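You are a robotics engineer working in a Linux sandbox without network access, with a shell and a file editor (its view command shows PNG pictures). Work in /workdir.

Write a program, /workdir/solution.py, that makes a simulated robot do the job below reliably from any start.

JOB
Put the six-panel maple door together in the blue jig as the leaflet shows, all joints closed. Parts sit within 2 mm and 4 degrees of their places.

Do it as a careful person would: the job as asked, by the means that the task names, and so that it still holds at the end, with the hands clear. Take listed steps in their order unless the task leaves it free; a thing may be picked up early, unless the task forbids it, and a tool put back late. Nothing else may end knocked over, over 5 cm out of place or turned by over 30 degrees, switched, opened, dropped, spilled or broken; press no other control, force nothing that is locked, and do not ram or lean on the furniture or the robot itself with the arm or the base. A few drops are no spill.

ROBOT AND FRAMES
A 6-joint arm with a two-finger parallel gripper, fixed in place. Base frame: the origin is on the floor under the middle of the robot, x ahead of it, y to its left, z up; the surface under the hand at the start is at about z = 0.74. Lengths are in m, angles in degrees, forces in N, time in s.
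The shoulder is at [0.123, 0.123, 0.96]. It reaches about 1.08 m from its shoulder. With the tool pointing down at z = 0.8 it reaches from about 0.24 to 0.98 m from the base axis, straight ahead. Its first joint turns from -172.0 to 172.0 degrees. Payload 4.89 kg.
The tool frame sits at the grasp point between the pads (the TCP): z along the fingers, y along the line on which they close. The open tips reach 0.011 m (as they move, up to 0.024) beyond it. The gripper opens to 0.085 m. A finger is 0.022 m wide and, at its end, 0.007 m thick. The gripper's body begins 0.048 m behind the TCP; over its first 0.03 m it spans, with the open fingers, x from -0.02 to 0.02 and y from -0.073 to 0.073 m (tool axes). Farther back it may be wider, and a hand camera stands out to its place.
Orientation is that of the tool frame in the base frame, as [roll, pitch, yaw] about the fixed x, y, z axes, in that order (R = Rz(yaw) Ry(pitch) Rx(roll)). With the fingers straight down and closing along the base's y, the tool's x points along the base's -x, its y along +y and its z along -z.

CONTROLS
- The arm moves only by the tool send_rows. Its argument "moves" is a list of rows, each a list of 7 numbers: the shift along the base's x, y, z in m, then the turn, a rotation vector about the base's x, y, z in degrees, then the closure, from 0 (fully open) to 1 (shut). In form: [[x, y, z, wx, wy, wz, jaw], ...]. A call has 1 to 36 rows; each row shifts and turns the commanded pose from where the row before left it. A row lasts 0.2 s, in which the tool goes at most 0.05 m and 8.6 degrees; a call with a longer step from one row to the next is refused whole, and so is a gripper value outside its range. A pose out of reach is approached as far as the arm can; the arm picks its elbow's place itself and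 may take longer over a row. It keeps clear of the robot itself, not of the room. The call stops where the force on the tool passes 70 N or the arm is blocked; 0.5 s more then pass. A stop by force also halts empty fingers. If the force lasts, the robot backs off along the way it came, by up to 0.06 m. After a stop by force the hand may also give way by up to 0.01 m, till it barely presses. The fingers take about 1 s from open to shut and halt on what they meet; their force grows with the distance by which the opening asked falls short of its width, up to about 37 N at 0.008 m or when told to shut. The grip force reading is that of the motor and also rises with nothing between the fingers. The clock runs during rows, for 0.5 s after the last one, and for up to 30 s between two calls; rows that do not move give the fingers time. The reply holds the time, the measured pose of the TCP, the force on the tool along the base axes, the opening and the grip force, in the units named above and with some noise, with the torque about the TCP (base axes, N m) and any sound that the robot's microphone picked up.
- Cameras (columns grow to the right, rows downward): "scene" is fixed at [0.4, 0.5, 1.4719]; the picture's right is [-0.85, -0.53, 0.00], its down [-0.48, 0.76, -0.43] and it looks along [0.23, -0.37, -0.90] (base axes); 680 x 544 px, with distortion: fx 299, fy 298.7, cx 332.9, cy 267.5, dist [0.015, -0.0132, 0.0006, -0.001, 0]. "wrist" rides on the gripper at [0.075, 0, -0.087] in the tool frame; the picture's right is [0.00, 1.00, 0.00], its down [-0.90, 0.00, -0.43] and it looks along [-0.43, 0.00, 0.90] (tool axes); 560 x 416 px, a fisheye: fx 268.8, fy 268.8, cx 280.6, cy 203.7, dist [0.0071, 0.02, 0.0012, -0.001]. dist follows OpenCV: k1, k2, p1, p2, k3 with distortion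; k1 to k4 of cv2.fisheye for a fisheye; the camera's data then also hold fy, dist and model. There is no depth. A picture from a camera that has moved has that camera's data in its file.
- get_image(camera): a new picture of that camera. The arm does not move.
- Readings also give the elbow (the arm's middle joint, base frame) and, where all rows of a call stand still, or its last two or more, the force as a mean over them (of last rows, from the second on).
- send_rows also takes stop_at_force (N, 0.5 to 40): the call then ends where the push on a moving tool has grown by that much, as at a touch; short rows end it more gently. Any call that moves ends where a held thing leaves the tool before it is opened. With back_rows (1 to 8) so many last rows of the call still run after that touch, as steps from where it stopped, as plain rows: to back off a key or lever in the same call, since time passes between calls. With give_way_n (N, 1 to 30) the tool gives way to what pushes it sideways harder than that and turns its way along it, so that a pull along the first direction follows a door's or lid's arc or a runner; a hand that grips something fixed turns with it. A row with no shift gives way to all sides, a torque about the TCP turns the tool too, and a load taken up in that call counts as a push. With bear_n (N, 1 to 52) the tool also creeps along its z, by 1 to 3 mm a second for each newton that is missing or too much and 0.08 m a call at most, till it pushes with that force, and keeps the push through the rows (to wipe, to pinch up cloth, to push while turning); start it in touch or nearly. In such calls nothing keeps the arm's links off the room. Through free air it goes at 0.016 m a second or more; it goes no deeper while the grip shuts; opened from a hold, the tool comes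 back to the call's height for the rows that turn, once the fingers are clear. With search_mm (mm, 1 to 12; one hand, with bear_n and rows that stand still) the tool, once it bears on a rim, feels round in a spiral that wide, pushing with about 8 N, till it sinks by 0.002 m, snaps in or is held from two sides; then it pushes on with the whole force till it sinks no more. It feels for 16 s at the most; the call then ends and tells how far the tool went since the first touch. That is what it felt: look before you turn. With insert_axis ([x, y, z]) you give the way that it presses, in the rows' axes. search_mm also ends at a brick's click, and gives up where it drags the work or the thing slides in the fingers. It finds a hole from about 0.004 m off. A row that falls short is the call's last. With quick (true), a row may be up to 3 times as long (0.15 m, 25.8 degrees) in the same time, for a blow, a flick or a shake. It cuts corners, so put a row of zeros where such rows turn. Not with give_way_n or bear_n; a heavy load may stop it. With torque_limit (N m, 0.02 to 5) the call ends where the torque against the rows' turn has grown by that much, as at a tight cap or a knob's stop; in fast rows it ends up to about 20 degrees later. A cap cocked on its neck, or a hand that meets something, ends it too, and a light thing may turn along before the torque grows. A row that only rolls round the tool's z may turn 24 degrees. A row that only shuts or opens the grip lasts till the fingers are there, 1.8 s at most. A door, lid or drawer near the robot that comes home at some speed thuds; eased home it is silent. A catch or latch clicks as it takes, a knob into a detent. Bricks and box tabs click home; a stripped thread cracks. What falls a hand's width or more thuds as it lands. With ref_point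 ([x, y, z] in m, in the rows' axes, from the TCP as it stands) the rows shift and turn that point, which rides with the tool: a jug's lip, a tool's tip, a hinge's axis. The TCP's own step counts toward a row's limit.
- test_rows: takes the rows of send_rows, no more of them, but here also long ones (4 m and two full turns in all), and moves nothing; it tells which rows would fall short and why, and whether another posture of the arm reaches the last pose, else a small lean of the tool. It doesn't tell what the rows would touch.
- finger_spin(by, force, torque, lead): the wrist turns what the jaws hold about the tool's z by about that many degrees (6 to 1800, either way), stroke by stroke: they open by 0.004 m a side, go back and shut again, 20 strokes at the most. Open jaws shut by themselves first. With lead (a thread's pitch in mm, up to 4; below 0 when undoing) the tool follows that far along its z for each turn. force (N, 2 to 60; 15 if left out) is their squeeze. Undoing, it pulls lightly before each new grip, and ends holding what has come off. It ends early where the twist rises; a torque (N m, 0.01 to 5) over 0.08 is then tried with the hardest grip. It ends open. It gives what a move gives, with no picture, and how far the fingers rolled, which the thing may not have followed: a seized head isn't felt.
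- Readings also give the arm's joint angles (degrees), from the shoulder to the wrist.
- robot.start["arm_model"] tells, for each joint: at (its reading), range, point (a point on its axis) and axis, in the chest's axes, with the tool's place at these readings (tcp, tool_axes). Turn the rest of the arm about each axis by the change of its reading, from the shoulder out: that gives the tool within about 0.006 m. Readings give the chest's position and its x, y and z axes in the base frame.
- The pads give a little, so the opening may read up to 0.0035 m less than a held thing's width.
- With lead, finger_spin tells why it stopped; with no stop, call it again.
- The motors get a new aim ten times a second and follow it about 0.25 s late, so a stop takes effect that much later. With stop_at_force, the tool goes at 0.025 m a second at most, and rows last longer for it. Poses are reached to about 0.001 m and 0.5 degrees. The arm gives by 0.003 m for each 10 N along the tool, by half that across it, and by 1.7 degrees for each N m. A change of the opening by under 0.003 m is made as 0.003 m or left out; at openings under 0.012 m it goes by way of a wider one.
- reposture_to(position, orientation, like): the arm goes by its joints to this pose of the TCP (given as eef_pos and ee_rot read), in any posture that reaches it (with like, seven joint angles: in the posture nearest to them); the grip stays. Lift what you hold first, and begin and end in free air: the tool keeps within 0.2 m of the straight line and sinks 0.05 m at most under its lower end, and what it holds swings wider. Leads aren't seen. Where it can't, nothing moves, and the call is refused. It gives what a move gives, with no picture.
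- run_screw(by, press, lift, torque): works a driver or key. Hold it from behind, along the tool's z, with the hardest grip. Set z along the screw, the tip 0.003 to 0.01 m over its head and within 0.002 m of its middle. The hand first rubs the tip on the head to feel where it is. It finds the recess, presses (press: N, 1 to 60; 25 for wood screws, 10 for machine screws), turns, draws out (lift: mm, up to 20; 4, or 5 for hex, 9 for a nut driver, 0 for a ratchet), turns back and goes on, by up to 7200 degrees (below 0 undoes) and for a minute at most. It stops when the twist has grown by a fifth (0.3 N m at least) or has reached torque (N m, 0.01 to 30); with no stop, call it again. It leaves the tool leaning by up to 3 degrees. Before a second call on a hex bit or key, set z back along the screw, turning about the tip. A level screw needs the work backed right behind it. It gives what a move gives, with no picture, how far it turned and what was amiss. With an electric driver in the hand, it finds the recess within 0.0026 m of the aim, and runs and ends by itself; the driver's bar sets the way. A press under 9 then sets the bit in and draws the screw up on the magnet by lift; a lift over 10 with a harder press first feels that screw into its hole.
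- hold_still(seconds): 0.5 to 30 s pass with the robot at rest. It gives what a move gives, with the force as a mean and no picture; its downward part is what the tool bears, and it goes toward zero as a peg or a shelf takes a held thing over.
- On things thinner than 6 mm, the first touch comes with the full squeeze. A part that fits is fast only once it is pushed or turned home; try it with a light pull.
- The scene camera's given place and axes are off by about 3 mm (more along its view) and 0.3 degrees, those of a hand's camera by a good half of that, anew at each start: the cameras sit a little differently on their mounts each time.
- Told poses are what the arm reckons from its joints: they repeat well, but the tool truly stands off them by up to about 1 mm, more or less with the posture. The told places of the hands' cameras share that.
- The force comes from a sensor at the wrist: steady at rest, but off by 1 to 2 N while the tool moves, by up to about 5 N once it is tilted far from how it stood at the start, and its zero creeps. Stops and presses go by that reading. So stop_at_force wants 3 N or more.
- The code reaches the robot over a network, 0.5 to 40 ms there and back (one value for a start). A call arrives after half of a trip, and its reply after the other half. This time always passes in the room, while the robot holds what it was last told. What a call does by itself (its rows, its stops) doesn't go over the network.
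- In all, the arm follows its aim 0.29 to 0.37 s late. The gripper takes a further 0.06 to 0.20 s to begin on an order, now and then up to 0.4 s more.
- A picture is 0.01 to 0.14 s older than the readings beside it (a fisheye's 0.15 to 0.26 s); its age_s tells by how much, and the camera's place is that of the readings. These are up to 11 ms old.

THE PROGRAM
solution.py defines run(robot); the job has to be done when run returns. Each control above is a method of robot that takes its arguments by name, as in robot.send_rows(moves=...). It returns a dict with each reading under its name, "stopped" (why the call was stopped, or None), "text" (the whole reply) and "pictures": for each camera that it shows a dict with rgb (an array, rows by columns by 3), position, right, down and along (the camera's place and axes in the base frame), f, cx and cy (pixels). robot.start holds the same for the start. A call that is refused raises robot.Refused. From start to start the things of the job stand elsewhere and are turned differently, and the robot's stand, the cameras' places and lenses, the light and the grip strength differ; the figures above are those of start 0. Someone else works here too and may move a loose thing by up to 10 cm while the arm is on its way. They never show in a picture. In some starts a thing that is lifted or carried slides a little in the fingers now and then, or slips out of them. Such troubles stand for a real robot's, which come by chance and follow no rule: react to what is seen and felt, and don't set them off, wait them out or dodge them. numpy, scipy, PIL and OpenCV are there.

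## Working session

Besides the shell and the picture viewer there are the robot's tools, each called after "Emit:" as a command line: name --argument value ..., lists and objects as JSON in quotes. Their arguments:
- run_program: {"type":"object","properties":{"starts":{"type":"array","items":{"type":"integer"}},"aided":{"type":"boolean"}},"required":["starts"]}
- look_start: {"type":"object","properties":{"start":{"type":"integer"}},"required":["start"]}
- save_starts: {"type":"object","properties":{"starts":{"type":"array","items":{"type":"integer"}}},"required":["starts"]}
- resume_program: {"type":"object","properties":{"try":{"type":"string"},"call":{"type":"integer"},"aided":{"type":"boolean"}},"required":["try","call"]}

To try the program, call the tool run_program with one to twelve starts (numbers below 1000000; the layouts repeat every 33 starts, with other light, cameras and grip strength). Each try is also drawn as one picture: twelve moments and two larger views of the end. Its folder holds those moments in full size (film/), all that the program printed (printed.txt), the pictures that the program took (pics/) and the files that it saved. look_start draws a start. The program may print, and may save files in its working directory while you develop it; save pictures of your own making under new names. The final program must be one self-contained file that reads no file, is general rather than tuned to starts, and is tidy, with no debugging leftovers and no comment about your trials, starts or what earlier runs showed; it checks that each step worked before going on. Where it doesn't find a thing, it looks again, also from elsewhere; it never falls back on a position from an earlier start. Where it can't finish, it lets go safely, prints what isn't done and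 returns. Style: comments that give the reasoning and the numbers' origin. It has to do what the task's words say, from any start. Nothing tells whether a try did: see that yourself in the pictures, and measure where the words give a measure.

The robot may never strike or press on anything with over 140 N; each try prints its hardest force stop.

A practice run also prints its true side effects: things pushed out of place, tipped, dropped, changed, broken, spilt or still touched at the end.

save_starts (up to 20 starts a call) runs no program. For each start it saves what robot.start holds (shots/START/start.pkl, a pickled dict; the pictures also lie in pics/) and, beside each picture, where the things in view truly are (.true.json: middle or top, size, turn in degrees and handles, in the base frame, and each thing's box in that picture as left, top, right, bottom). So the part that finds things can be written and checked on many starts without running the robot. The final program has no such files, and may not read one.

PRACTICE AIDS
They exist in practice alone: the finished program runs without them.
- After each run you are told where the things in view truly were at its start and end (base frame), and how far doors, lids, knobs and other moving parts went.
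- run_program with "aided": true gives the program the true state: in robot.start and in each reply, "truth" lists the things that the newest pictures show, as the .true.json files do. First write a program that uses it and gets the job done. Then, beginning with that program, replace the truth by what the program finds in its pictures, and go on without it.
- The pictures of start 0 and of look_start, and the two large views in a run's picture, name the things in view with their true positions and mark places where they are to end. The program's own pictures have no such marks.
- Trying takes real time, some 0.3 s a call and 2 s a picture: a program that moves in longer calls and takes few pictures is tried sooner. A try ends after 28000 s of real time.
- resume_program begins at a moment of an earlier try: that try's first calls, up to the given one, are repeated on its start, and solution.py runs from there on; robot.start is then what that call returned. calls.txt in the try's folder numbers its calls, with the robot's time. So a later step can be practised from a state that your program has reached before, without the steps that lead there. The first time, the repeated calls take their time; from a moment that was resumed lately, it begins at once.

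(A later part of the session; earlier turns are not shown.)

```bash
cd /workdir && wc -l src/*.py dev/*.py && cat src/a_geom.py src/b_shape.py src/c_view.py
```

```text
   109 src/a_geom.py
   141 src/b_shape.py
    66 src/c_view.py
   174 src/d_fit.py
    94 src/d_silhouette.py
   146 src/e_arm.py
   161 src/f_cell.py
   235 src/g_find.py
   121 src/g_strays.py
   293 src/h_plan.py
   307 src/i_job.py
    42 dev/common.py
    27 dev/drop.py
    31 dev/e1.py
    29 dev/e2.py
    16 dev/e3.py
     5 dev/e4.py
    16 dev/e5.py
    10 dev/e6.py
    47 dev/e7.py
     2 dev/r.py
    92 dev/trace.py
  2164 total
import functools
import itertools

import cv2
import numpy as np
from scipy.ndimage import maximum_filter
from scipy.spatial.transform import Rotation

MM = 0.001
DEG = np.pi / 180
X, Y, Z = np.eye(3)


# ---------------------------------------------------------------- poses (4 x 4 matrices)

def pose(rot=None, at=(0, 0, 0)):
    T = np.eye(4)
    if rot is not None:
        T[:3, :3] = rot
    T[:3, 3] = at
    return T


def shift(x=0.0, y=0.0, z=0.0):
    return pose(None, (x, y, z))


def lifted(T, height):
    return shift(0, 0, height) @ T


def turn(axis, degrees):
    return pose(Rotation.from_rotvec(np.asarray(axis) * degrees * DEG).as_matrix())


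def motion(v):
    """The pose for six numbers: a shift (m) and a rotation vector (rad)."""
    return pose(Rotation.from_rotvec(v[3:]).as_matrix(), v[:3])


def numbers(T):
    """The inverse of motion()."""
    return np.r_[T[:3, 3], Rotation.from_matrix(T[:3, :3]).as_rotvec()]


def inv(T):
    return pose(T[:3, :3].T, -T[:3, :3].T @ T[:3, 3])


def apply(T, points):
    return np.asarray(points) @ T[:3, :3].T + T[:3, 3]


def unit(v):
    return v / np.maximum(np.linalg.norm(v, axis=-1, keepdims=True), 1e-12)


def heading(v):
    return np.arctan2(v[1], v[0]) / DEG


def spread(x, y, z, rx, ry, rz):
    """Six standard deviations, given in mm and degrees."""
    return np.array([x * MM, y * MM, z * MM, rx * DEG, ry * DEG, rz * DEG])


def span(half, step):
    n = int(round(half / step))
    return np.arange(-n, n + 1) * step


def between(A, B, share):
    """The pose a share of the way from A to B: a straight shift and an even turn."""
    step = Rotation.from_matrix(B[:3, :3] @ A[:3, :3].T).as_rotvec()
    return pose(Rotation.from_rotvec(step * share).as_matrix() @ A[:3, :3],
                A[:3, 3] + share * (B[:3, 3] - A[:3, 3]))


def apart(A, B):
    """The distance (m) and the angle (degrees) between two poses."""
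    v = numbers(inv(A) @ B)
    return np.linalg.norm(v[:3]), np.linalg.norm(v[3:]) / DEG


def pointing_down(yaw, tilt=0.0):
    """The hand with its camera toward `yaw`; `tilt` swings the fingers toward the camera's side."""
    return turn(Z, yaw) @ turn(Y, -tilt) @ turn(X, 180)


def blocks(boxes, T):
    """Boxes ((low, high) on each axis) standing at T, as rows of centre, half sizes and axes."""
    boxes = np.asarray(boxes, float).reshape(-1, 3, 2)
    return np.c_[apply(T, boxes.mean(2)), np.ptp(boxes, axis=2) / 2, np.tile(T[:3, :3].T.ravel(), (len(boxes), 1))]


def clearance(a, b, enough=0.05):
    """The least gap between two sets of blocks, by their separating axes; below zero if they cut."""
    reach = np.linalg.norm(a[:, 3:6], axis=1)[:, None] + enough
    local = np.einsum("bij,abj->abi", b[:, 6:].reshape(-1, 3, 3), a[:, None, :3] - b[:, :3])
    i, j = np.nonzero(np.linalg.norm(np.maximum(np.abs(local) - b[:, 3:6], 0), axis=2) < reach)
    if not len(i):
        return enough
    a, b = a[i], b[j]
    A, B = a[:, 6:].reshape(-1, 3, 3), b[:, 6:].reshape(-1, 3, 3)
    axes = np.concatenate([A, B, unit(np.cross(A[:, :, None], B[:, None]).reshape(-1, 9, 3) + 1e-9)], 1)
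    gap = (np.abs(axes @ (a[:, :3] - b[:, :3])[..., None])
           - np.abs(axes @ A.transpose(0, 2, 1)) @ a[:, 3:6, None]
           - np.abs(axes @ B.transpose(0, 2, 1)) @ b[:, 3:6, None])
    return min(enough, gap.max(1).min())


# ---------------------------------------------------------------- shapes

class Shape:
    """A solid made of boxes (x0, x1, y0, y1, z0, z1, in mm) with points along its outer edges.

    Each point has the direction of its edge and the normals of the two faces that meet there.
    """

    def __init__(self, name, boxes, colour, hull=None, step=4.0):
        self.name, self.kind, self.colour = name, name.split()[-1], colour
        boxes = np.sort(np.array(boxes, float).reshape(-1, 3, 2), axis=2)
        self.boxes = boxes * MM
        self.half = np.abs(self.boxes).max(axis=(0, 2))
        self.length = np.eye(3)[self.half.argmax()]
        # Fewer boxes round it, to keep clear of.
        self.hull = np.sort(np.reshape(hull, (-1, 3, 2)), axis=2) * MM if hull else np.c_[-self.half, self.half][None]
        cuts = [np.unique(boxes[:, a]) for a in range(3)]
        full = np.zeros([len(c) + 1 for c in cuts], bool)       # cells, with an empty border
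        for box in boxes:
            full[tuple(slice(*(np.searchsorted(cuts[a], box[a]) + 1)) for a in range(3))] = True
        self.edges = []
        for a in range(3):
            b, c = (a + 1) % 3, (a + 2) % 3
            cells = full.transpose(a, b, c)
            for j, k in itertools.product(range(len(cuts[b])), range(len(cuts[c]))):
                four = cells[:, j:j + 2, k:k + 2].reshape(-1, 4)
                corner = np.where(four.sum(1) == 1, four.argmax(1), -1)
                for which, run in itertools.groupby(range(len(corner)), corner.__getitem__):
                    if which >= 0:
                        run = list(run)
                        ends = np.zeros((2, 3))
                        ends[:, a] = cuts[a][run[0] - 1], cuts[a][run[-1]]
                        ends[:, b], ends[:, c] = cuts[b][j], cuts[c][k]
                        self.edges.append((ends, np.eye(3)[b] * (1 - 2 * (which // 2)),
                                           np.eye(3)[c] * (1 - 2 * (which % 2))))
        rows = []
        for index, (ends, n1, n2) in enumerate(self.edges):
            length = np.linalg.norm(ends[1] - ends[0])
            if length < 1:
                continue
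            # Short edges get more than their share: they alone fix a long part lengthwise.
            count = int(max(2, min(length / 2.0, 6), length / step))
            margin = min(1.5, length / 3) / length
            for t in np.linspace(margin, 1 - margin, count):
                rows.append(np.r_[(ends[0] + t * (ends[1] - ends[0])) * MM,
                                  (ends[1] - ends[0]) / length, n1, n2, index])
        rows = np.array(rows)
        self.points, self.along, self.n1, self.n2 = (rows[:, i:i + 3] for i in (0, 3, 6, 9))
        self.edge = rows[:, 12].astype(int)

    def skin(self):
        """Points spread over the hull, and for each its outward normal times its share of the area."""
        size = np.ptp(self.hull, axis=2)
        step, points, normals = np.sqrt(2 * (size * np.roll(size, 1, 1)).sum() / 160), [], []
        for box, axis, side in itertools.product(self.hull, range(3), (0, 1)):
            counts = np.where(np.arange(3) == axis, 1, np.ceil(np.ptp(box, axis=1) / step)).astype(int)
            face = np.array(list(itertools.product(*(np.linspace(*ends, 2 * n + 1)[1::2] for ends, n in zip(box, counts)))))
            face[:, axis] = box[axis, side]
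            inside = ((face[:, None] > self.hull[..., 0] + 1e-6) & (face[:, None] < self.hull[..., 1] - 1e-6)).all(2).any(1)
            area = np.prod(np.delete(np.ptp(box, axis=1), axis)) / len(face)
            points += list(face[~inside])
            normals += [np.eye(3)[axis] * (2 * side - 1) * area] * (~inside).sum()
        return np.array(points), np.array(normals)

    def hides(self, T, eye, points):
        """Which of the points (base frame) this solid, standing at T, hides from the eye."""
        back = inv(T)
        start = apply(back, eye)
        ray = apply(back, points) - start
        ray = np.where(np.abs(ray) < 1e-9, 1e-9, ray)
        t = (self.boxes[None] - start[None, None, :, None]) / ray[:, None, :, None]
        enter, leave = t.min(3).max(2), t.max(3).min(2)
        limit = 1 - 0.3 * MM / np.linalg.norm(ray, axis=1, keepdims=True)
        return ((enter < leave) & (enter < limit) & (leave > 0)).any(1)


def both(*boxes, axis):
    """The boxes and their mirror images along an axis."""
    sign = np.ones(6)
    sign[2 * axis:2 * axis + 2] = -1
    return [np.array(b) * s for b in boxes for s in (np.ones(6), sign)]


# Weights on red, green and blue that make a material stand out from the brown bench and its
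# grey highlights.
WOOD = np.array([0.6, 0.7, -0.85], np.float32)
BLUE = np.array([-0.55, 0.25, 0.85], np.float32)

# The parts' sizes, fitted to close pictures from many sides. Every part has its thickness along y.
# Grooves are 6.4 wide and 10 deep, tenons and panels 5.8 thick, so a joint has 0.3 mm of play a side.
STILE = Shape("stile", both((-240, 240, 3.2, 9.5, -22.5, 22.5), axis=1)
              + both((230.3, 240, -3.2, 3.2, -22.5, 22.5), (85.3, 204.7, -3.2, 3.2, -22.5, 12.5), axis=0)
              + [(-59.7, 59.7, -3.2, 3.2, -22.5, 12.5), (-240, 240, -3.2, 3.2, -22.5, -2.5)], WOOD)
RAIL_BOXES = (both((-22.5, 22.5, 3.2, 9.5, -80, 80), axis=1)
              + both((-12.4, 12.4, -2.9, 2.9, 80, 104), axis=2) + [(-12.5, 12.5, -3.2, 3.2, -80, 80)])
RAIL_HULL = [(-22.5, 22.5, -9.5, 9.5, -80, 80), (-12.4, 12.4, -2.9, 2.9, -104, 104)]
MIDDLE_RAIL = Shape("middle rail", RAIL_BOXES, WOOD, RAIL_HULL)
END_RAIL = Shape("end rail", RAIL_BOXES + [(-22.5, -12.5, -3.2, 3.2, -80, 80)], WOOD, RAIL_HULL)    # groove at +x
MUNTIN = Shape("muntin", both((-49.6, 49.6, 3.2, 9.5, -15, 15), axis=1)
               + [(-49.6, 49.6, -3.2, 3.2, -5.7, 5.7), (-59.3, 59.3, -2.9, 2.9, -5.7, 5.7)], WOOD,
               [(-49.6, 49.6, -9.5, 9.5, -15, 15), (-59.3, 59.3, -2.9, 2.9, -5.7, 5.7)])
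PANEL = Shape("panel", [(-59.3, 59.3, -2.85, 2.85, -41.7, 41.7)], WOOD)
# The jig's origin is on the bench under its middle: a plate, two pairs of cheeks and two end stops.
# The figures are those of its bevelled edges as they show in pictures.
JIG_BOXES = ([(-274.7, 274.7, -44.5, 44.5, 0, 11.1)]
             + both(*both((155.3, 224.8, 10.1, 28.7, 11.1, 37.4), axis=1), (240.9, 261.8, -19.7, 19.7, 11.1, 37.4), axis=0))
JIG = Shape("jig", JIG_BOXES, BLUE, JIG_BOXES)


def finger_tip(width):
    """How far the finger tips reach past the TCP: they swing on links 57 mm long."""
    return 0.024 - 0.057 * (1 - np.sqrt(1 - (max(width / 2 - 0.006, 0) / 0.057) ** 2))


def hand_boxes(width):
    """The gripper in the tool frame at an opening, measured in pictures of it."""
    w, tip = max(width, 0.0) / 2 / MM, finger_tip(width) / MM
    boxes = (both((-11, 11, w, w + 7.5, tip - 38, tip), (-8, 8, w, w + 14, tip - 45, tip - 7),
                 (-19.5, 19.5, min(w, 12), w + 30, tip - 60, tip - 38), axis=1)
            + [(-19.5, 19.5, -64 - w / 4, 64 + w / 4, -105, min(tip - 60, -48)),     # knuckles
               (-38, 38, -38, 38, -200, -105),                                        # body
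               (-55, -35, -26, 26, -120, -81),                                        # box on its back
               (35, 70, -6, 6, -130, -98), (64, 99, -13, 13, -119, -86)])             # camera
    return np.reshape(boxes, (-1, 3, 2)) * MM


def hand_outline(width):
    """Sets of points (tool frame) whose hulls cover the gripper in the wrist camera's picture."""
    w, tip = max(width, 0.0) / 2 / MM, finger_tip(width) / MM
    pad = [(11, w, tip), (11, w + 8, tip), (11, w, tip - 38), (8, w + 15, tip - 8), (8, w + 24, tip - 40)]
    inner = [(19.5, w + 2, tip - 43), (19.5, w + 10, tip - 35), (19.5, w + 20, tip - 40), (19.5, 6, -85), (19.5, 24, -85)]
    outer = [(10, w + 10, tip - 45), (10, w + 28, tip - 27), (10, w + 38, tip - 35), (10, 62 + w / 3, -78), (10, 30, -90)]
    palm = [(18, 0, -53), (18, 25, -53), (18, 45, -62), (30, 45, -90), (30, 0, -90)]
    sets = []
    for corners, side in itertools.product((pad, inner, outer, palm), (-1, 1)):
        points = np.vstack([np.array(corners) * [x, side, 1] for x in (-1, 1)]) * MM
        sets.append(np.vstack([(points[:, None] * t + points * (1 - t)).reshape(-1, 3) for t in (0.25, 0.5)]))
    return sets


# ---------------------------------------------------------------- pictures

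class View:
    """One picture with its camera. `told` is the camera's pose as the robot gives it."""

    def __init__(self, picture):
        self.rgb = np.asarray(picture["rgb"], np.float32)
        u, _, vt = np.linalg.svd(np.stack([picture[k] for k in ("right", "down", "along")], 1))
        self.told = pose(u @ vt, picture["position"])
        self.T = self.told
        self.f = np.array([picture["f"], picture.get("fy", picture["f"])])
        self.centre = np.array([picture["cx"], picture["cy"]])
        self.dist = np.asarray(picture["dist"], float)
        self.fisheye = picture["model"] == "fisheye"
        self.smooth = cv2.GaussianBlur(self.rgb, (0, 0), 0.6)
        self.valid = np.ones(self.rgb.shape[:2], np.uint8)
        self.valid[:3] = self.valid[-3:] = self.valid[:, :3] = self.valid[:, -3:] = 0
        if self.fisheye:
            v, u = np.indices(self.valid.shape)
            # The lens's image circle ends about 1.07 focal lengths from the centre.
            self.valid[np.hypot(u - self.centre[0], v - self.centre[1]) > 1.04 * self.f[0]] = 0

    @property
    def eye(self):
        return self.T[:3, 3]

    def middle(self, height):
        """Where the middle of the picture's unhidden part meets a height."""
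        ray = (self.T @ turn(X, 12))[:3, 2]
        return (self.eye + ray * (height - self.eye[2]) / min(ray[2], -0.5))[:2]

    def project(self, points):
        c = (points - self.eye) @ self.T[:3, :3]
        k = self.dist
        if self.fisheye:
            r = np.maximum(np.hypot(c[..., 0], c[..., 1]), 1e-9)
            t = np.minimum(np.arctan2(r, c[..., 2]), 1.5)
            t2 = t * t
            bent = t * (1 + t2 * (k[0] + t2 * (k[1] + t2 * (k[2] + t2 * k[3]))))
            return c[..., :2] * (bent / r)[..., None] * self.f + self.centre
        x, y = (np.clip(c[..., i] / np.maximum(c[..., 2], 1e-3), -1.7, 1.7) for i in (0, 1))
        r2 = x * x + y * y
        q = 1 + r2 * (k[0] + r2 * (k[1] + r2 * k[4]))
        return np.stack([x * q + 2 * k[2] * x * y + k[3] * (r2 + 2 * x * x),
                         y * q + 2 * k[3] * x * y + k[2] * (r2 + 2 * y * y)], -1) * self.f + self.centre

    def rays(self):
        """The direction of every second pixel."""
        v, u = np.indices(self.valid.shape)[:, ::2, ::2]
        flat, t = (np.dstack([u, v]) - self.centre) / self.f, np.linspace(0, 1.4, 200)
        angle = np.interp(np.linalg.norm(flat, axis=2), t * np.polyval(np.r_[self.dist[::-1], 1], t * t), t)
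        return np.dstack([unit(flat) * np.sin(angle)[..., None], np.cos(angle)]) @ self.T[:3, :3].T

    def shows(self, uv):
        return sample(self.valid, uv, cv2.INTER_NEAREST) > 0


def sample(image, uv, mode=cv2.INTER_LINEAR):
    """The image's values at pixel places of any array shape; zero outside."""
    flat = np.asarray(uv, np.float32).reshape(-1, 2)
    padded = np.zeros((len(flat) // 1000 * 1000 + 1000, 2), np.float32)   # remap limits a side's length
    padded[:len(flat)] = flat
    out = cv2.remap(image, padded.reshape(-1, 1000, 2), None, mode)
    return out.reshape((-1,) + image.shape[2:])[:len(flat)].reshape(uv.shape[:-1] + image.shape[2:])
```

```bash
cd /workdir && cat src/e_arm.py src/f_cell.py
```

```text
# ---------------------------------------------------------------- the arm

OPEN = 0.0853
# The wrist camera in the tool frame, as the robot's description gives it.
CAMERA = pose(np.array([[0, 1, 0], [-0.9028, 0, -0.43], [-0.43, 0, 0.9028]]).T, (0.075, 0, -0.087))


class Trouble(Exception):
    """A step did not work; the text says why."""


class Arm:
    """The robot's moves and readings, with a model of its joints to plan them."""

    def __init__(self, robot):
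        self.robot = robot
        start, model = robot.start, robot.start["arm_model"]
        chest = shift(*start["chest position"])
        self.joints = [i for i, axis in enumerate(model["axis"]) if any(axis)]
        self.axes = unit(np.array(model["axis"])[self.joints])
        self.points = apply(chest, np.array(model["point"])[self.joints])
        self.home = np.array(model["at"])[self.joints] * DEG
        self.limits = np.array(model["range"])[self.joints] * DEG
        self.home_tool = chest @ pose(Rotation.from_matrix(np.array(model["tool_axes"]).T).as_matrix(), model["tcp"])
        self.cross = np.cross(np.eye(3), self.axes[:, None])
        self.jaw = 0.0
        self.least_width = 0.0      # an opening under this means that the load is gone
        self.read(start)
        self.aim = self.T           # the pose that the rows so far add up to

    def read(self, reply):
        self.T = pose(Rotation.from_euler("xyz", reply["ee_rot"], degrees=True).as_matrix(), reply["eef_pos"])
        self.q = np.array(reply["joint angles"])[self.joints] * DEG
        self.force = np.array(reply.get("mean force") or reply["ft_force"])
        self.torque = np.array(reply["torque"])
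        self.width, self.stopped, self.reply = reply["gripper_width"], reply["stopped"], reply

    def chain(self, q):
        """The tool's pose, and each joint's point and axis, at the joint angles q."""
        angle = (q - self.home)[:, None, None]
        turns = np.eye(3) + np.sin(angle) * self.cross + (1 - np.cos(angle)) * self.cross @ self.cross
        R, t, points, axes = np.eye(3), np.zeros(3), [], []
        for step, point, axis in zip(turns, self.points, self.axes):
            points.append(R @ point + t)
            axes.append(R @ axis)
            R = R @ step
            t = points[-1] - R @ point
        return pose(R, t) @ self.home_tool, np.array(points), np.array(axes)

    def solve(self, T, q=None):
        """Joint angles for a tool pose in the arm's present kind of posture, or None. `q` is a first guess."""
        if q is None:
            q = self.home.copy()
            q[0] += (heading(T[:3, 3] - self.points[0]) - heading(self.home_tool[:3, 3] - self.points[0])) * DEG
            x = self.chain(q)[0][:3, :3].T @ T[:3, :3]
            q[5] += np.arctan2(x[1, 0] - x[0, 1], x[0, 0] + x[1, 1])
        for _ in range(25):
            tool, points, axes = self.chain(q)
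            error = np.r_[T[:3, 3] - tool[:3, 3], Rotation.from_matrix(T[:3, :3] @ tool[:3, :3].T).as_rotvec()]
            if np.abs(error).max() < 2e-5:
                q[5] = (q[5] + np.pi) % (2 * np.pi) - np.pi
                # Stay off the stops, off the straight elbow and off the wrist's dead point.
                return q if self.leeway(q) > 2 * DEG and q[2] > 14 * DEG and np.sin(q[4]) > 0.25 else None
            J = np.c_[np.cross(axes, tool[:3, 3] - points), axes].T
            step = np.linalg.solve(J.T @ J + 1e-5 * np.eye(6), J.T @ error)
            q = q + step * min(1, 0.4 / np.abs(step).max())
            q[2] = max(q[2], 5 * DEG)
        return None

    def leeway(self, q):
        """The least angle between a joint and its stops."""
        return min((q - self.limits[:, 0]).min(), (self.limits[:, 1] - q).min())

    def links(self, q):
        """Blocks round the forearm and the wrist's three housings, which are 80 mm thick."""
        tool, points, axes = self.chain(q)
        wrist = tool[:3, 3] - 0.242 * tool[:3, 2]       # where the last two axes meet
        rows = []
        for a, b, across, past in ((points[2], points[3], axes[3], 0.045), (points[3], points[4], axes[4], 0.05),
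                                   (points[4], wrist, axes[3], 0.055), (wrist, wrist + 0.03 * tool[:3, 2], axes[4], 0.05)):
            along = unit(b - a)
            across = unit(np.cross(along, across))
            rows.append(np.r_[(a + b) / 2, np.linalg.norm(b - a) / 2 + past, 0.044, 0.044,
                              along, across, np.cross(along, across)])
        return np.array(rows)

    def send(self, poses, still=0, **options):
        """One row to each pose, then rows at rest. False if the robot stopped the move."""
        rows = []
        for T in [*poses, *[poses[-1] if poses else self.aim] * still]:
            twist = Rotation.from_matrix(T[:3, :3] @ self.aim[:3, :3].T).as_rotvec(degrees=True)
            rows.append([float(v) for v in (*(T[:3, 3] - self.aim[:3, 3]), *twist, self.jaw)])
            self.aim = T
        for first in range(0, len(rows), 36):
            try:
                self.read(self.robot.send_rows(moves=rows[first:first + 36], **options))
            except self.robot.Refused as refusal:
                self.aim = self.T
                raise Trouble(f"a move was refused: {refusal}") from refusal
            if self.least_width and (self.width < self.least_width or "left the tool" in (self.stopped or "")):
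                self.aim = self.T
                raise Trouble("the part has slipped out of the fingers")
            if self.stopped:
                self.aim = self.T
                return False
        return True

    def steps(self, start, goal, step):
        """Poses along the straight way, at most `step` apart (turns: as if on a lever of 0.15 m)."""
        way, angle = apart(start, goal)
        count = int(max(way / step, angle / min(6.0, step * 400)) + 0.999) or 1
        return [between(start, goal, (i + 1) / count) for i in range(count)]

    def line(self, goal, step=0.03, **options):
        return self.send(self.steps(self.aim, goal, step), **options)

    def settle(self):
        """In free air, takes out what the robot's running sum of the rows has drifted from ours."""
        way, angle = apart(self.T, self.aim)
        # Poses are reached on a grid of about 1 mm and half a degree; less than that is no drift.
        if way > 0.95 * MM or angle > 0.5:
            goal, self.aim = self.aim, self.T
            self.line(goal, still=2)

    def swing(self, a, b, point=None):
        """Joint angles row by row from one posture to another, easing in and out.

        With a `point` in the tool frame, that point goes straight; rows that the arm can't take are None.
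        """
        rough = [self.chain(a + (b - a) * s)[0] for s in np.linspace(0, 1, 5)]
        way, angle = np.max([apart(A, B) for A, B in zip(rough, rough[1:])], 0) * 4
        # The easing's peak speed is 1.5 times the mean; a row may go 50 mm and 8.6 degrees.
        count = int(1.5 * max(way / 0.044, angle / 8.0)) + 1
        for s in np.arange(1, count + 1) / count:
            s = s * s * (3 - 2 * s)
            q = a + (b - a) * s
            if point is not None:
                T = self.chain(q)[0]
                q = self.solve(shift(*apply((1 - s) * rough[0] + s * rough[-1] - T, point)) @ T, q)
            yield q

    def grip(self, opening):
        self.jaw, self.least_width = float(np.clip(1 - opening / OPEN, 0, 1)), 0.0
        self.send([], still=1)


# ---------------------------------------------------------------- the arm among the things on the bench

class Part:
    def __init__(self, shape, T, level=True):
        self.shape, self.T = shape, T
        self.level = level                          # it rests squarely on the bench or in the holder
        self.fitted = False                         # it is in its place in the door
        self.known = shape.kind in ("muntin", "panel")      # it is clear which faces are grooved
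        self.grooved = [None, None]                 # what its two narrow faces have shown

    def blocks(self, T=None):
        return blocks(self.shape.hull, self.T if T is None else T)


class Cell:
    """What is known of the bench, and the looks and free moves that rest on it."""

    def __init__(self, robot):
        self.arm = Arm(robot)
        self.bench = 0.74           # the task's figure, refined on the jig
        self.mount = np.eye(4)      # the wrist camera's true pose in its told one
        self.jig = None
        self.parts = []
        self.white, self.holder = [], []        # blocks round the leaflet and the can, and round the panel holder
        self.ground = None                      # corners of a region that is sure to be bench
        self.held, self.hold = None, None       # the part in the fingers, and its pose in the tool frame

    def look(self):
        """A wrist picture with the gripper masked out. The arm must have come to rest."""
        view = View(self.arm.robot.get_image(camera="wrist")["pictures"]["wrist"])
        view.T, view.tool = view.told @ self.mount, view.told @ inv(CAMERA)
        hand = np.zeros(view.valid.shape, np.uint8)
        for points in hand_outline(self.arm.width):
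            cv2.fillConvexPoly(hand, cv2.convexHull(view.project(apply(view.tool, points)).astype(np.int32)), 1)
        view.valid[cv2.dilate(hand, np.ones((9, 9))) > 0] = 0
        if self.held:
            self.held.T = view.tool @ self.hold
        return view

    def others(self, part):
        """Shapes and poses of what may hide a part."""
        return [(p.shape, p.T) for p in [*self.parts, self.jig] if p and p is not part]

    def slab(self):
        """A block for the bench, larger than the arm's reach."""
        return blocks([(0.3, 1.5), (-1.0, 1.2), (0, self.bench)], np.eye(4))

    def obstacles(self, *without):
        """Blocks round everything but the load: first the bench, then what stands on it."""
        parts = [p.blocks() for p in [*self.parts, self.jig] if p and p is not self.held and p not in without]
        return np.vstack([self.slab(), *self.white, *self.holder, *parts])

    def outside(self, points):
        """How far points lie outside the region that is sure to be bench; below zero inside it."""
        outward = unit((np.roll(self.ground, -1, 0) - self.ground)[:, ::-1] * [1, -1])
        return (points[..., :2] @ outward.T - (self.ground * outward).sum(1)).max(-1)

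    def body(self, q, T=None, width=None, load=True):
        """Blocks of the arm and the hand, and of what it holds."""
        T = self.arm.chain(q)[0] if T is None else T
        rows = [self.arm.links(q), blocks(hand_boxes(self.arm.width if width is None else width), T)]
        return np.vstack(rows + [self.held.blocks(T @ self.hold)] if load and self.held else rows)

    def room(self, T, width=None, things=None, load=True):
        """The gap that arm, hand and load would have at a tool pose; far below zero if out of reach."""
        q = self.arm.solve(T)
        return -1.0 if q is None else clearance(self.body(q, T, width, load), self.obstacles() if things is None else things)

    def raised(self, T, up, back):
        """Joint angles for a pose moved up and toward the arm's foot, farther back if out of reach."""
        inward = unit((self.arm.points[0] - T[:3, 3]) * [1, 1, 0])
        for more in np.arange(0, 0.2, 0.02):
            q = self.arm.solve(shift(*(up * Z + (back + more) * inward)) @ T)
            if q is not None:
                return q
        return None

    def route(self, goal):
        """Rows of joint angles to a pose that keep clear of everything, or None."""
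        arm, things = self.arm, self.obstacles()
        first, last = self.raised(arm.T, 0, 0), arm.solve(goal)
        if first is None or last is None:
            return None
        ends = [(T, clearance(self.body(q), things) - 2 * MM) for T, q in ((arm.T, first), (goal, last))]

        # A load goes the straight way; an even turn of the joints would swing it out over the door.
        point = self.hold[:3, 3] if self.held else None

        def free(a, b):
            for q in arm.swing(a, b, point):
                if q is None:
                    return False
                T = arm.chain(q)[0]
                # 25 mm on the way covers the arm's lag; near the ends, what the ends themselves have.
                need = min(0.025, *(gap + 0.15 * apart(T, end)[0] for end, gap in ends))
                if clearance(self.body(q, T), things, 0.03) < need:
                    return False
            return True
        if free(first, last):
            return list(arm.swing(first, last, point))
        detours = [(0, 0), (0.05, 0), (0.1, 0), (0.05, 0.1), (0.17, 0), (0.12, 0.12), (0, 0.1), (0.25, 0.05), (0.2, 0.22)]
        vias = [[q for q in (self.raised(T, *d) for d in detours) if q is not None and free(end, q)]
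                for T, end in ((arm.T, first), (goal, last))]
        for i, j in sorted(itertools.product(*(range(len(v)) for v in vias)), key=sum):
            if free(vias[0][i], vias[1][j]):
                stations = first, vias[0][i], vias[1][j], last
                return [q for a, b in zip(stations, stations[1:]) for q in arm.swing(a, b, point)]
        return None

    def withdraw(self, *ways):
        """Backs the hand straight out of a tight spot, by the roomiest of some ways."""
        arm, things, options = self.arm, self.obstacles(), []
        for back in ways or (Z, -arm.T[:3, 2], unit(Z - arm.T[:3, 2])):
            poses, gaps = [], []
            for way in np.r_[0.005, 0.012, np.arange(0.022, 0.2, 0.014)]:
                T = shift(*back * way) @ arm.aim
                gap = self.room(T, things=things)
                if gap == -1 or (way > 0.05 and gaps[-1] > 0.022):
                    break
                poses.append(T)
                gaps.append(gap)
            if poses:
                options.append((min(*gaps, 3 * MM) + min(gaps[-1], 0.022) / 10, poses))
        if options:
            arm.send(max(options, key=lambda option: option[0])[1], still=1)

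    def travel(self, goal):
        """Takes the tool through free air to a pose and lets it come to rest."""
        rows = self.route(goal)
        if rows is None:
            self.withdraw()
            rows = self.route(goal)
        if rows is None:
            raise Trouble("no free way for the arm")
        if not self.arm.send([self.arm.chain(q)[0] for q in rows], still=2):
            raise Trouble(f"the arm was stopped: {self.arm.stopped}")
        self.arm.settle()

    def calibrate(self, views):
        """Fits the jig's pose and the camera's mount together: only the true mount suits all the views."""
        v, start = np.zeros(12), self.jig.T
        # The task gives the mount to about 2 mm and 0.2 degrees; the jig is flat on the bench.
        prior = np.r_[spread(2, 2, 2, 0.25, 0.25, 0.25), spread(5, 5, 1, 0.05, 0.05, 1)]

        def set_up(v):
            self.mount, self.jig.T = motion(v[:6]), start @ motion(v[6:])
            for view in views:
                view.T = view.told @ self.mount
        for reach in (6, 4, 2.5, 1.5, 1.25):
            lines = [Outline(view, JIG, self.jig.T, self.others(self.jig), within=0.33) for view in views]
            for line in lines:
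                line.measure(reach)

            def misfit(v):
                set_up(v)
                return np.concatenate([line.misfit(self.jig.T) for line in lines])
            v, _ = least_squares(misfit, np.concatenate([line.weight for line in lines]), v, prior, reach)
            set_up(v)
        self.bench = self.jig.T[2, 3]
```

```bash
cd /workdir && cat src/h_plan.py
```

```text
# ---------------------------------------------------------------- the door, and ways to hold its parts

HOVER = 0.06        # the hand's height over a grasp for the last look at the part
ABOVE = 0.025       # a part's height over the door when it arrives there


class Slot:
    """A part's place in the door, in mm from the jig's origin.

    `catches` are the heights above that place at which the part's lower edge has to find its way
    into something. `attitudes` are the turns of the shape that are right there. Where the hand can't
    go all the way, the part is let go between the heights `release`, where grooves guide it already.
    """

    def __init__(self, name, shape, x, z, catches, attitudes, release):
        self.name, self.shape, self.attitudes = name, shape, attitudes
        self.at, self.catches, self.release = shift(x * MM, 0, z * MM), np.array(catches) * MM, np.array(release) * MM
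        self.part = None


SAME, OVER, END_FOR_END, ABOUT = ANY_WAY = np.eye(4), turn(X, 180), turn(Y, 180), turn(Z, 180)


def leaflet():
    """The leaflet's steps, each a list of places. The heights add up from the jig's plate at 12.1 mm."""
    bays = -145, 0, 145
    return [[Slot("lower stile", STILE, 0, 34.6, [25.4], [SAME, ABOUT], (0, 12))],
            [Slot("right end rail", END_RAIL, -217.5, 137.1, [24, 14], [SAME, OVER], (0, 9)),      # grooves face inward
             *[Slot("middle rail", MIDDLE_RAIL, x, 137.1, [24, 14], ANY_WAY, (0, 9)) for x in (-72.5, 72.5)],
             Slot("left end rail", END_RAIL, 217.5, 137.1, [24, 14], [ABOUT, END_FOR_END], (0, 9))],
            [Slot("lower panel", PANEL, x, 88.8, [194, 170, 10], ANY_WAY, (7, 135)) for x in bays],
            [Slot("muntin", MUNTIN, x, 136.3, [119.8, 95.8, 86.5, 9.3], ANY_WAY, (0, 72)) for x in bays],
            [Slot("upper panel", PANEL, x, 183.9, [99, 75, 9.3], ANY_WAY, (0, 48)) for x in bays],
            [Slot("top stile", STILE, 0, 239.6, [24, 14, 8.6], [OVER, END_FOR_END], (0, 12))]]


def finger_drop(width, tilt):
    """How far the lowest corner of a finger lies below the TCP when the hand tilts."""
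    return finger_tip(width) * np.cos(tilt * DEG) + 0.011 * abs(np.sin(tilt * DEG))


def fingers_at(x, z, width, tilt):
    """The hand, closing along y, with its finger tips at x and their lowest corner at z."""
    return shift(x - finger_tip(0) * np.sin(tilt * DEG), 0, z + finger_drop(width, tilt)) @ pointing_down(0, tilt)


@functools.cache
def grasps(shape):
    """Poses of the hand on a part in the door (door's axes, from the part's middle), with costs."""
    found = []
    if shape.kind == "rail":
        # A rail is taken lying flat with the hand tilted along it, and stood up by a quarter turn: the
        # hand then leans toward the robot, and its camera sees the lower tenon.
        for lean, up in itertools.product((45, 37, 53, 30, 60, 70), (20, 0, 40, 60)):
            depth = -7 * MM + finger_drop(0.045, 90 - lean)         # the tips stay 2.5 mm off the bench
            found.append((abs(lean - 45) / 15 + abs(up - 20) / 30, shift(0, depth, up * MM) @ pointing_down(90, -lean)))
        return sorted(found, key=lambda grasp: grasp[0])
    # The others are taken by their faces from above. Deep between the rails the hand must tilt to
    # get its camera clear of them. A stile is heavy enough to swivel unless held in the middle.
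    tilts = (0, 10, 15, 22, 30, 40, 55, -10, -20, -30, -40, -55)
    offsets = (0,) if shape is STILE else (0, 10, 20, 28, 36, -10, -20, -30)
    for yaw, tilt, offset, depth in itertools.product((0, 180), tilts, offsets, (25, 19, 14)):
        tool = fingers_at(offset * MM, shape.half[2] - depth * MM, 2 * shape.half[1], tilt)
        found.append((abs(tilt) / 20 + abs(offset) / 25 + (25 - depth) / 10, turn(Z, yaw) @ tool))
    # One that has fallen flat is taken across its width, and the hand then faces the door. The tips
    # stay off the bench, and under a stile they stay in front of the panels.
    fronts = {"panel": [(0, 4.5)], "stile": [(0, 5)],
              "muntin": itertools.product((0, 20, -20, 35, -35), (16, 10))}[shape.kind]
    for yaw, (tilt, depth), offset in itertools.product((0, 180), fronts, (0,) if shape is STILE else (0, 15, -15)):
        tool = fingers_at(offset * MM, shape.half[1] - depth * MM, 2 * shape.half[2], tilt)
        found.append((3 + abs(tilt) / 20 + abs(offset) / 25 + (depth == 10), turn(X, -90) @ turn(Z, yaw) @ tool))
    return sorted(found, key=lambda grasp: grasp[0])


def thickness(shape, grip):
    """A shape's size between the pads, for a pose of the tool in its frame."""
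    return 2 * shape.half @ np.abs(grip[:3, 1])


def loosened(width, tool):
    """The opening at which a part is let go: 7 mm a side, but only 2 mm if it lies on a finger."""
    return min(OPEN, width + (0.014 if abs(tool[2, 1]) < 0.5 else 0.004))


def upward(tool):
    """The steepest way along the pads, by which they come to a part and leave it."""
    return unit(Z - tool[2, 1] * tool[:3, 1])


def from_above(tool):
    return tool[2, 2] < -0.3 and abs(tool[2, 1]) < 0.75


def shapes_attitudes(shape):
    """The four ways in which a shape can rest on a long face, lying along x."""
    return [turn(X, roll) @ turn(Y, 90 * (shape.kind == "rail")) for roll in (0, 90, 180, 270)]


class Plan:
    """One way to take a part: the opening, and the tool's pose in the part's frame before the fingers
    shut (`grip`) and after (`square`). For a place in the door, also the part's attitude there."""

    def __init__(self, cost, part, opening, grip, square, slot=None, attitude=None):
        self.cost, self.part, self.opening, self.grip, self.square = cost, part, opening, grip, square
        self.slot, self.attitude = slot, attitude


class Planner(Scout):
    """Chooses how to take a part, and where to put one that can't go straight into the door."""

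    def __init__(self, robot):
        super().__init__(robot)
        self.steps = leaflet()

    def strain(self, poses, width, things):
        """The cost of the hand's passing through some poses: low with room to spare; infinite if it can't."""
        gap, cost, slab = 0.01, 0.0, self.slab()
        for T in poses:
            q = self.arm.solve(T)
            if q is None:
                return np.inf
            body = self.body(q, T, width, load=False)
            gap = min(gap, clearance(body, things, 0.01), 10 * clearance(body, slab, 0.01) - 0.005)
            if gap < 0.9 * MM:
                return np.inf
            # Near a straight elbow or the wrist's dead point, small moves of the tool are large ones of the joints.
            cost = max(cost, (28 * DEG - q[2]) / (10 * DEG), (0.5 - np.sin(q[4])) / 0.15,
                       (10 * DEG - self.arm.leeway(q)) / DEG)
        return cost + max(0.0, 7 * MM - gap) / (2 * MM)

    def way_in(self, part, grip, planned=()):
        """The cost of coming down on a part, and the opening that leaves most room."""
        tool, width = part.T @ grip, thickness(part.shape, grip)
        poses = [shift(*upward(tool) * way) @ tool for way in (0, 0.03, HOVER)]
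        best, things = (np.inf, None), np.vstack([self.obstacles(part)[1:], *planned])
        if self.strain(poses[:1], min(width, OPEN), things) < np.inf:       # the tips go deeper as they shut
            things = np.vstack([things, part.blocks()])
            for margin in (9, 7, 5, 3.5, 2.5):
                opening = min(OPEN, width + 2 * margin * MM)
                best = min(best, (self.strain(poses, opening, things), opening), key=lambda option: option[0])
                if best[0] == 0:
                    break
        return best

    def way_home(self, slot, G, things):
        """The cost of bringing a part to its place with a grasp; letting go early costs, too."""
        home = self.jig.T @ slot.at @ G
        width, best = loosened(thickness(slot.shape, G), G), np.inf
        for height in np.arange(slot.release[0], slot.release[1] - 2 * MM, 0.006):
            early = (height - slot.release[0]) / 0.02
            if early < best:
                heights = height, (height + slot.catches[0]) / 2, slot.catches[0] + ABOVE
                best = min(best, early + self.strain([lifted(home, up) for up in heights], width, things))
        return best

    def choose(self, slot, part, planned=(), bound=np.inf):
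        """The cheapest plan that takes a part straight to a place, or None.

        `planned` are blocks that will stand in the way by then.
        """
        things, best = np.vstack([self.obstacles(part)[1:], *planned]), None
        for cost, G in grasps(slot.shape):
            if cost >= bound:
                break
            home = None
            for attitude in slot.attitudes:
                grip = inv(attitude) @ G
                more, opening = self.way_in(part, grip, planned) if from_above(part.T @ grip) else (np.inf, None)
                if cost + more < bound:
                    home = self.way_home(slot, G, things) if home is None else home
                    if cost + more + home < bound:
                        best = Plan(cost + more + home, part, opening, grip, grip, slot, attitude)
                        bound = best.cost
        return best

    def grips(self, part):
        """Ways to get hold of a part as it lies: a cost, and the tool's pose before and after the fingers shut.

        Where room or reach is short, the hand may roll a little off square; the pads then turn the
        part their way as they shut.
        """
        box = part.shape.hull[0, :, 1]
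        for closing in np.eye(3)[2 * part.shape.half < 0.06]:
            if abs(part.T[2, :3] @ closing) > 0.75:
                continue
            up = unit(part.T[2, :3] * (1 - closing)) + 1e-9
            frame, width = pose(np.c_[np.cross(closing, up), closing, up]), 2 * box @ closing
            shares = (0,) if part.shape is STILE else (0, 0.3, -0.3, 0.6, -0.6, 0.85, -0.85)
            for x, depth in itertools.product(np.multiply(shares, np.abs(frame[:3, 0]) @ box), (0.025, 0.015)):
                ends = (np.array([-box, box]) - x * frame[:3, 0]) / up
                top, bottom = ends.max(0).min(), ends.min(0).max()
                for roll, tilt, yaw in itertools.product(span(30, 10), span(50, 12.5), (0, 180)):
                    square = shift(x, 0, max(top - depth, bottom)) @ turn(Z, yaw) @ fingers_at(0, 0, width, tilt)
                    grip = frame @ turn(X, roll) @ square
                    # The lower finger stays 3 mm off the bench.
                    tips = [(a * 0.011, b * (width / 2 + 0.016), finger_tip(width)) for a in (-1, 1) for b in (-1, 1)]
                    back = max(0, self.bench + 3 * MM - apply(part.T @ grip, tips)[:, 2].min()) / -min((part.T @ frame @ turn(X, roll) @ OVER)[2, 2], -0.3)
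                    held = min(depth, top - bottom) - back
                    if held > 0.009 and abs(roll) < 20 * (top - bottom) / width + 1:
                        square = shift(0, 0, back) @ square
                        cost = abs(roll) / 4 + abs(tilt) / 25 + abs(x) / 0.035 + (0.025 - held) / 0.012
                        yield cost, frame @ turn(X, roll) @ square, frame @ square

    def reach_for(self, part):
        """The cheapest plan to get hold of a part in any way, or None."""
        best = None
        for cost, grip, square in sorted(self.grips(part), key=lambda option: option[0]):
            if best and cost >= best.cost:
                break
            more, opening = self.way_in(part, grip)
            if cost + more < (best.cost if best else np.inf):
                best = Plan(cost + more, part, opening, grip, square)
        return best

    def resting(self, shape, point, attitude):
        """The pose of a shape over a point of the bench, with its lowest edge on it."""
        return shift(*point[:2], self.bench + np.abs(attitude[2, :3]) @ shape.hull[0, :, 1]) @ attitude

    def free_place(self, part, grip, slot, planned=()):
        """Where to let go of a part, held with a grip, so that it then goes straight to a place; or None.

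        If no way of standing it will do, it is let go leaning over, to fall flat.
        """
        shape, things = part.shape, np.vstack([self.obstacles(part)[1:], *planned])
        ends = np.outer([-1, 1], shape.half * shape.length)
        points = apply(self.jig.T, [(x, y, 0) for x in span(0.6, 0.025) for y in span(0.25, 0.025)])[:, :2]
        # The arm is at its best about 0.6 m from its foot; the shorter the way, the better.
        awkward = (np.abs(np.linalg.norm(points - self.arm.points[0, :2], axis=1) - 0.6) / 0.1
                   + np.linalg.norm(points - part.T[:2, 3], axis=1) / 0.2)
        options = []
        for lean, stand in itertools.product((0, 40, -40), shapes_attitudes(shape)):
            held, after = turn(X, lean) @ stand, turn(X, 90 * np.sign(lean)) @ stand
            on_edge = abs(stand[2, 1]) < 0.5
            if (from_above(held @ grip) and abs((stand @ grip)[2, 1]) < 0.1 and (on_edge if lean else shape is not PANEL)
                    and any(from_above(after @ inv(a) @ G) for a in slot.attitudes for _, G in grasps(slot.shape))):
                options.append((held, shift(0, -np.sign(lean) * 0.02) @ after))
        for (held, after), (need, bound) in itertools.product(options, ((0.035, 3.0), (0.02, 6.0), (0.012, 12.0))):
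            bound += 9 * (abs(after[2, 1]) > 0.5 and shape.kind != "rail")      # what a grasp across the width costs
            for point, yaw in itertools.product(points[np.argsort(awkward)[:400]], range(-180, 180, 30)):
                spin = turn(Z, yaw + heading(part.T[:3, :3] @ shape.length))
                there, then = (Part(shape, self.resting(shape, point, spin @ T)) for T in (held, after))
                if (self.outside(apply(then.T, ends)).max() < 0 and clearance(then.blocks(), things, 0.04) > need
                        and self.way_in(there, grip)[0] < 3 and self.choose(slot, then, planned, bound)):
                    return there.T
        return None

    def shoves(self, part):
        """Ways to move a part that can't be gripped with the shut fingers, the best first.

        Each is the finger tips' first place, their level way from there, and whether they press on
        the part's top (else they push its side).
        """
        things, box = self.obstacles(part)[1:], part.shape.hull[0, :, 1]
        corners = apply(part.T, list(itertools.product(*zip(-box, box))))
        top = np.abs(part.T[2, :3]).argmax()
        broad = abs(part.T[2, top]) > 0.8 and np.delete(box, top).min() > 0.008
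        gap, foot = clearance(part.blocks(), things), self.arm.points[0]
        lengthwise, options = heading(part.T[:3, :3] @ part.shape.length), []
        for yaw, length in itertools.product(np.arange(0, 360, 15) + lengthwise, (0.05, 0.08, 0.12)):
            way = turn(Z, yaw)[:3, 0] * length
            gaps = [clearance(part.blocks(shift(*way * share) @ part.T), things, 0.07) for share in np.linspace(0, 1, 9)]
            if min(gaps) < min(gap, 0) - 2.5 * MM or self.outside(corners + way).max() > max(0, self.outside(corners).max()):
                continue
            # Room round the part counts, and not being at arm's length.
            merit = gaps[-1] - 0.1 * length - 0.5 * max(0, np.linalg.norm((part.T[:3, 3] + way - foot)[:2]) - 0.72)
            if broad:
                for spot in itertools.product(*[(np.sign(part.T[2, a]),) if a == top else (0, 0.5, -0.5) for a in range(3)]):
                    options.append((merit - 0.004 * np.abs(spot).sum(), apply(part.T, box * spot), way, True))
            behind = part.T[:3, 3] + unit(way) * (((corners - part.T[:3, 3]) @ unit(way)).min() - 0.02)
            behind[2] = max(min(part.T[2, 3] - 0.005, corners[:, 2].min() + 0.03), self.bench + 2 * MM)
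            options.append((merit - 0.015, behind, way + unit(way) * 0.01, False))
        return [option[1:] for option in sorted(options, key=lambda option: -option[0])]

    def plan_shove(self, part, skip):
        """The hand's first pose, its way, and whether it presses on top; or None. The best few may be skipped."""
        things = self.obstacles(part)[1:]
        for point, way, on_top in self.shoves(part):
            best = np.inf, None
            for tilt, yaw in itertools.product((0, 20, -20, 35, -35, 50), range(0, 360, 45)):
                lowest = turn(Z, yaw)[:3, 0] * 0.011 * np.sign(tilt) * np.cos(tilt * DEG)
                tool = shift(*point + lowest) @ turn(Z, yaw) @ fingers_at(0, 0, 0, tilt)
                if abs(tilt) / 25 < best[0]:
                    cost = abs(tilt) / 25 + self.strain([shift(*way * share) @ tool for share in (0, 1, 0.5)], 0, things)
                    if cost < best[0]:
                        cost += self.strain([lifted(tool, up) for up in (0.008, 0.04)], 0, np.vstack([things, part.blocks()]))
                    best = min(best, (cost, tool), key=lambda option: option[0])
            if best[0] < 6:
                if not skip:
                    return best[1], way, on_top
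                skip -= 1
        return None
```

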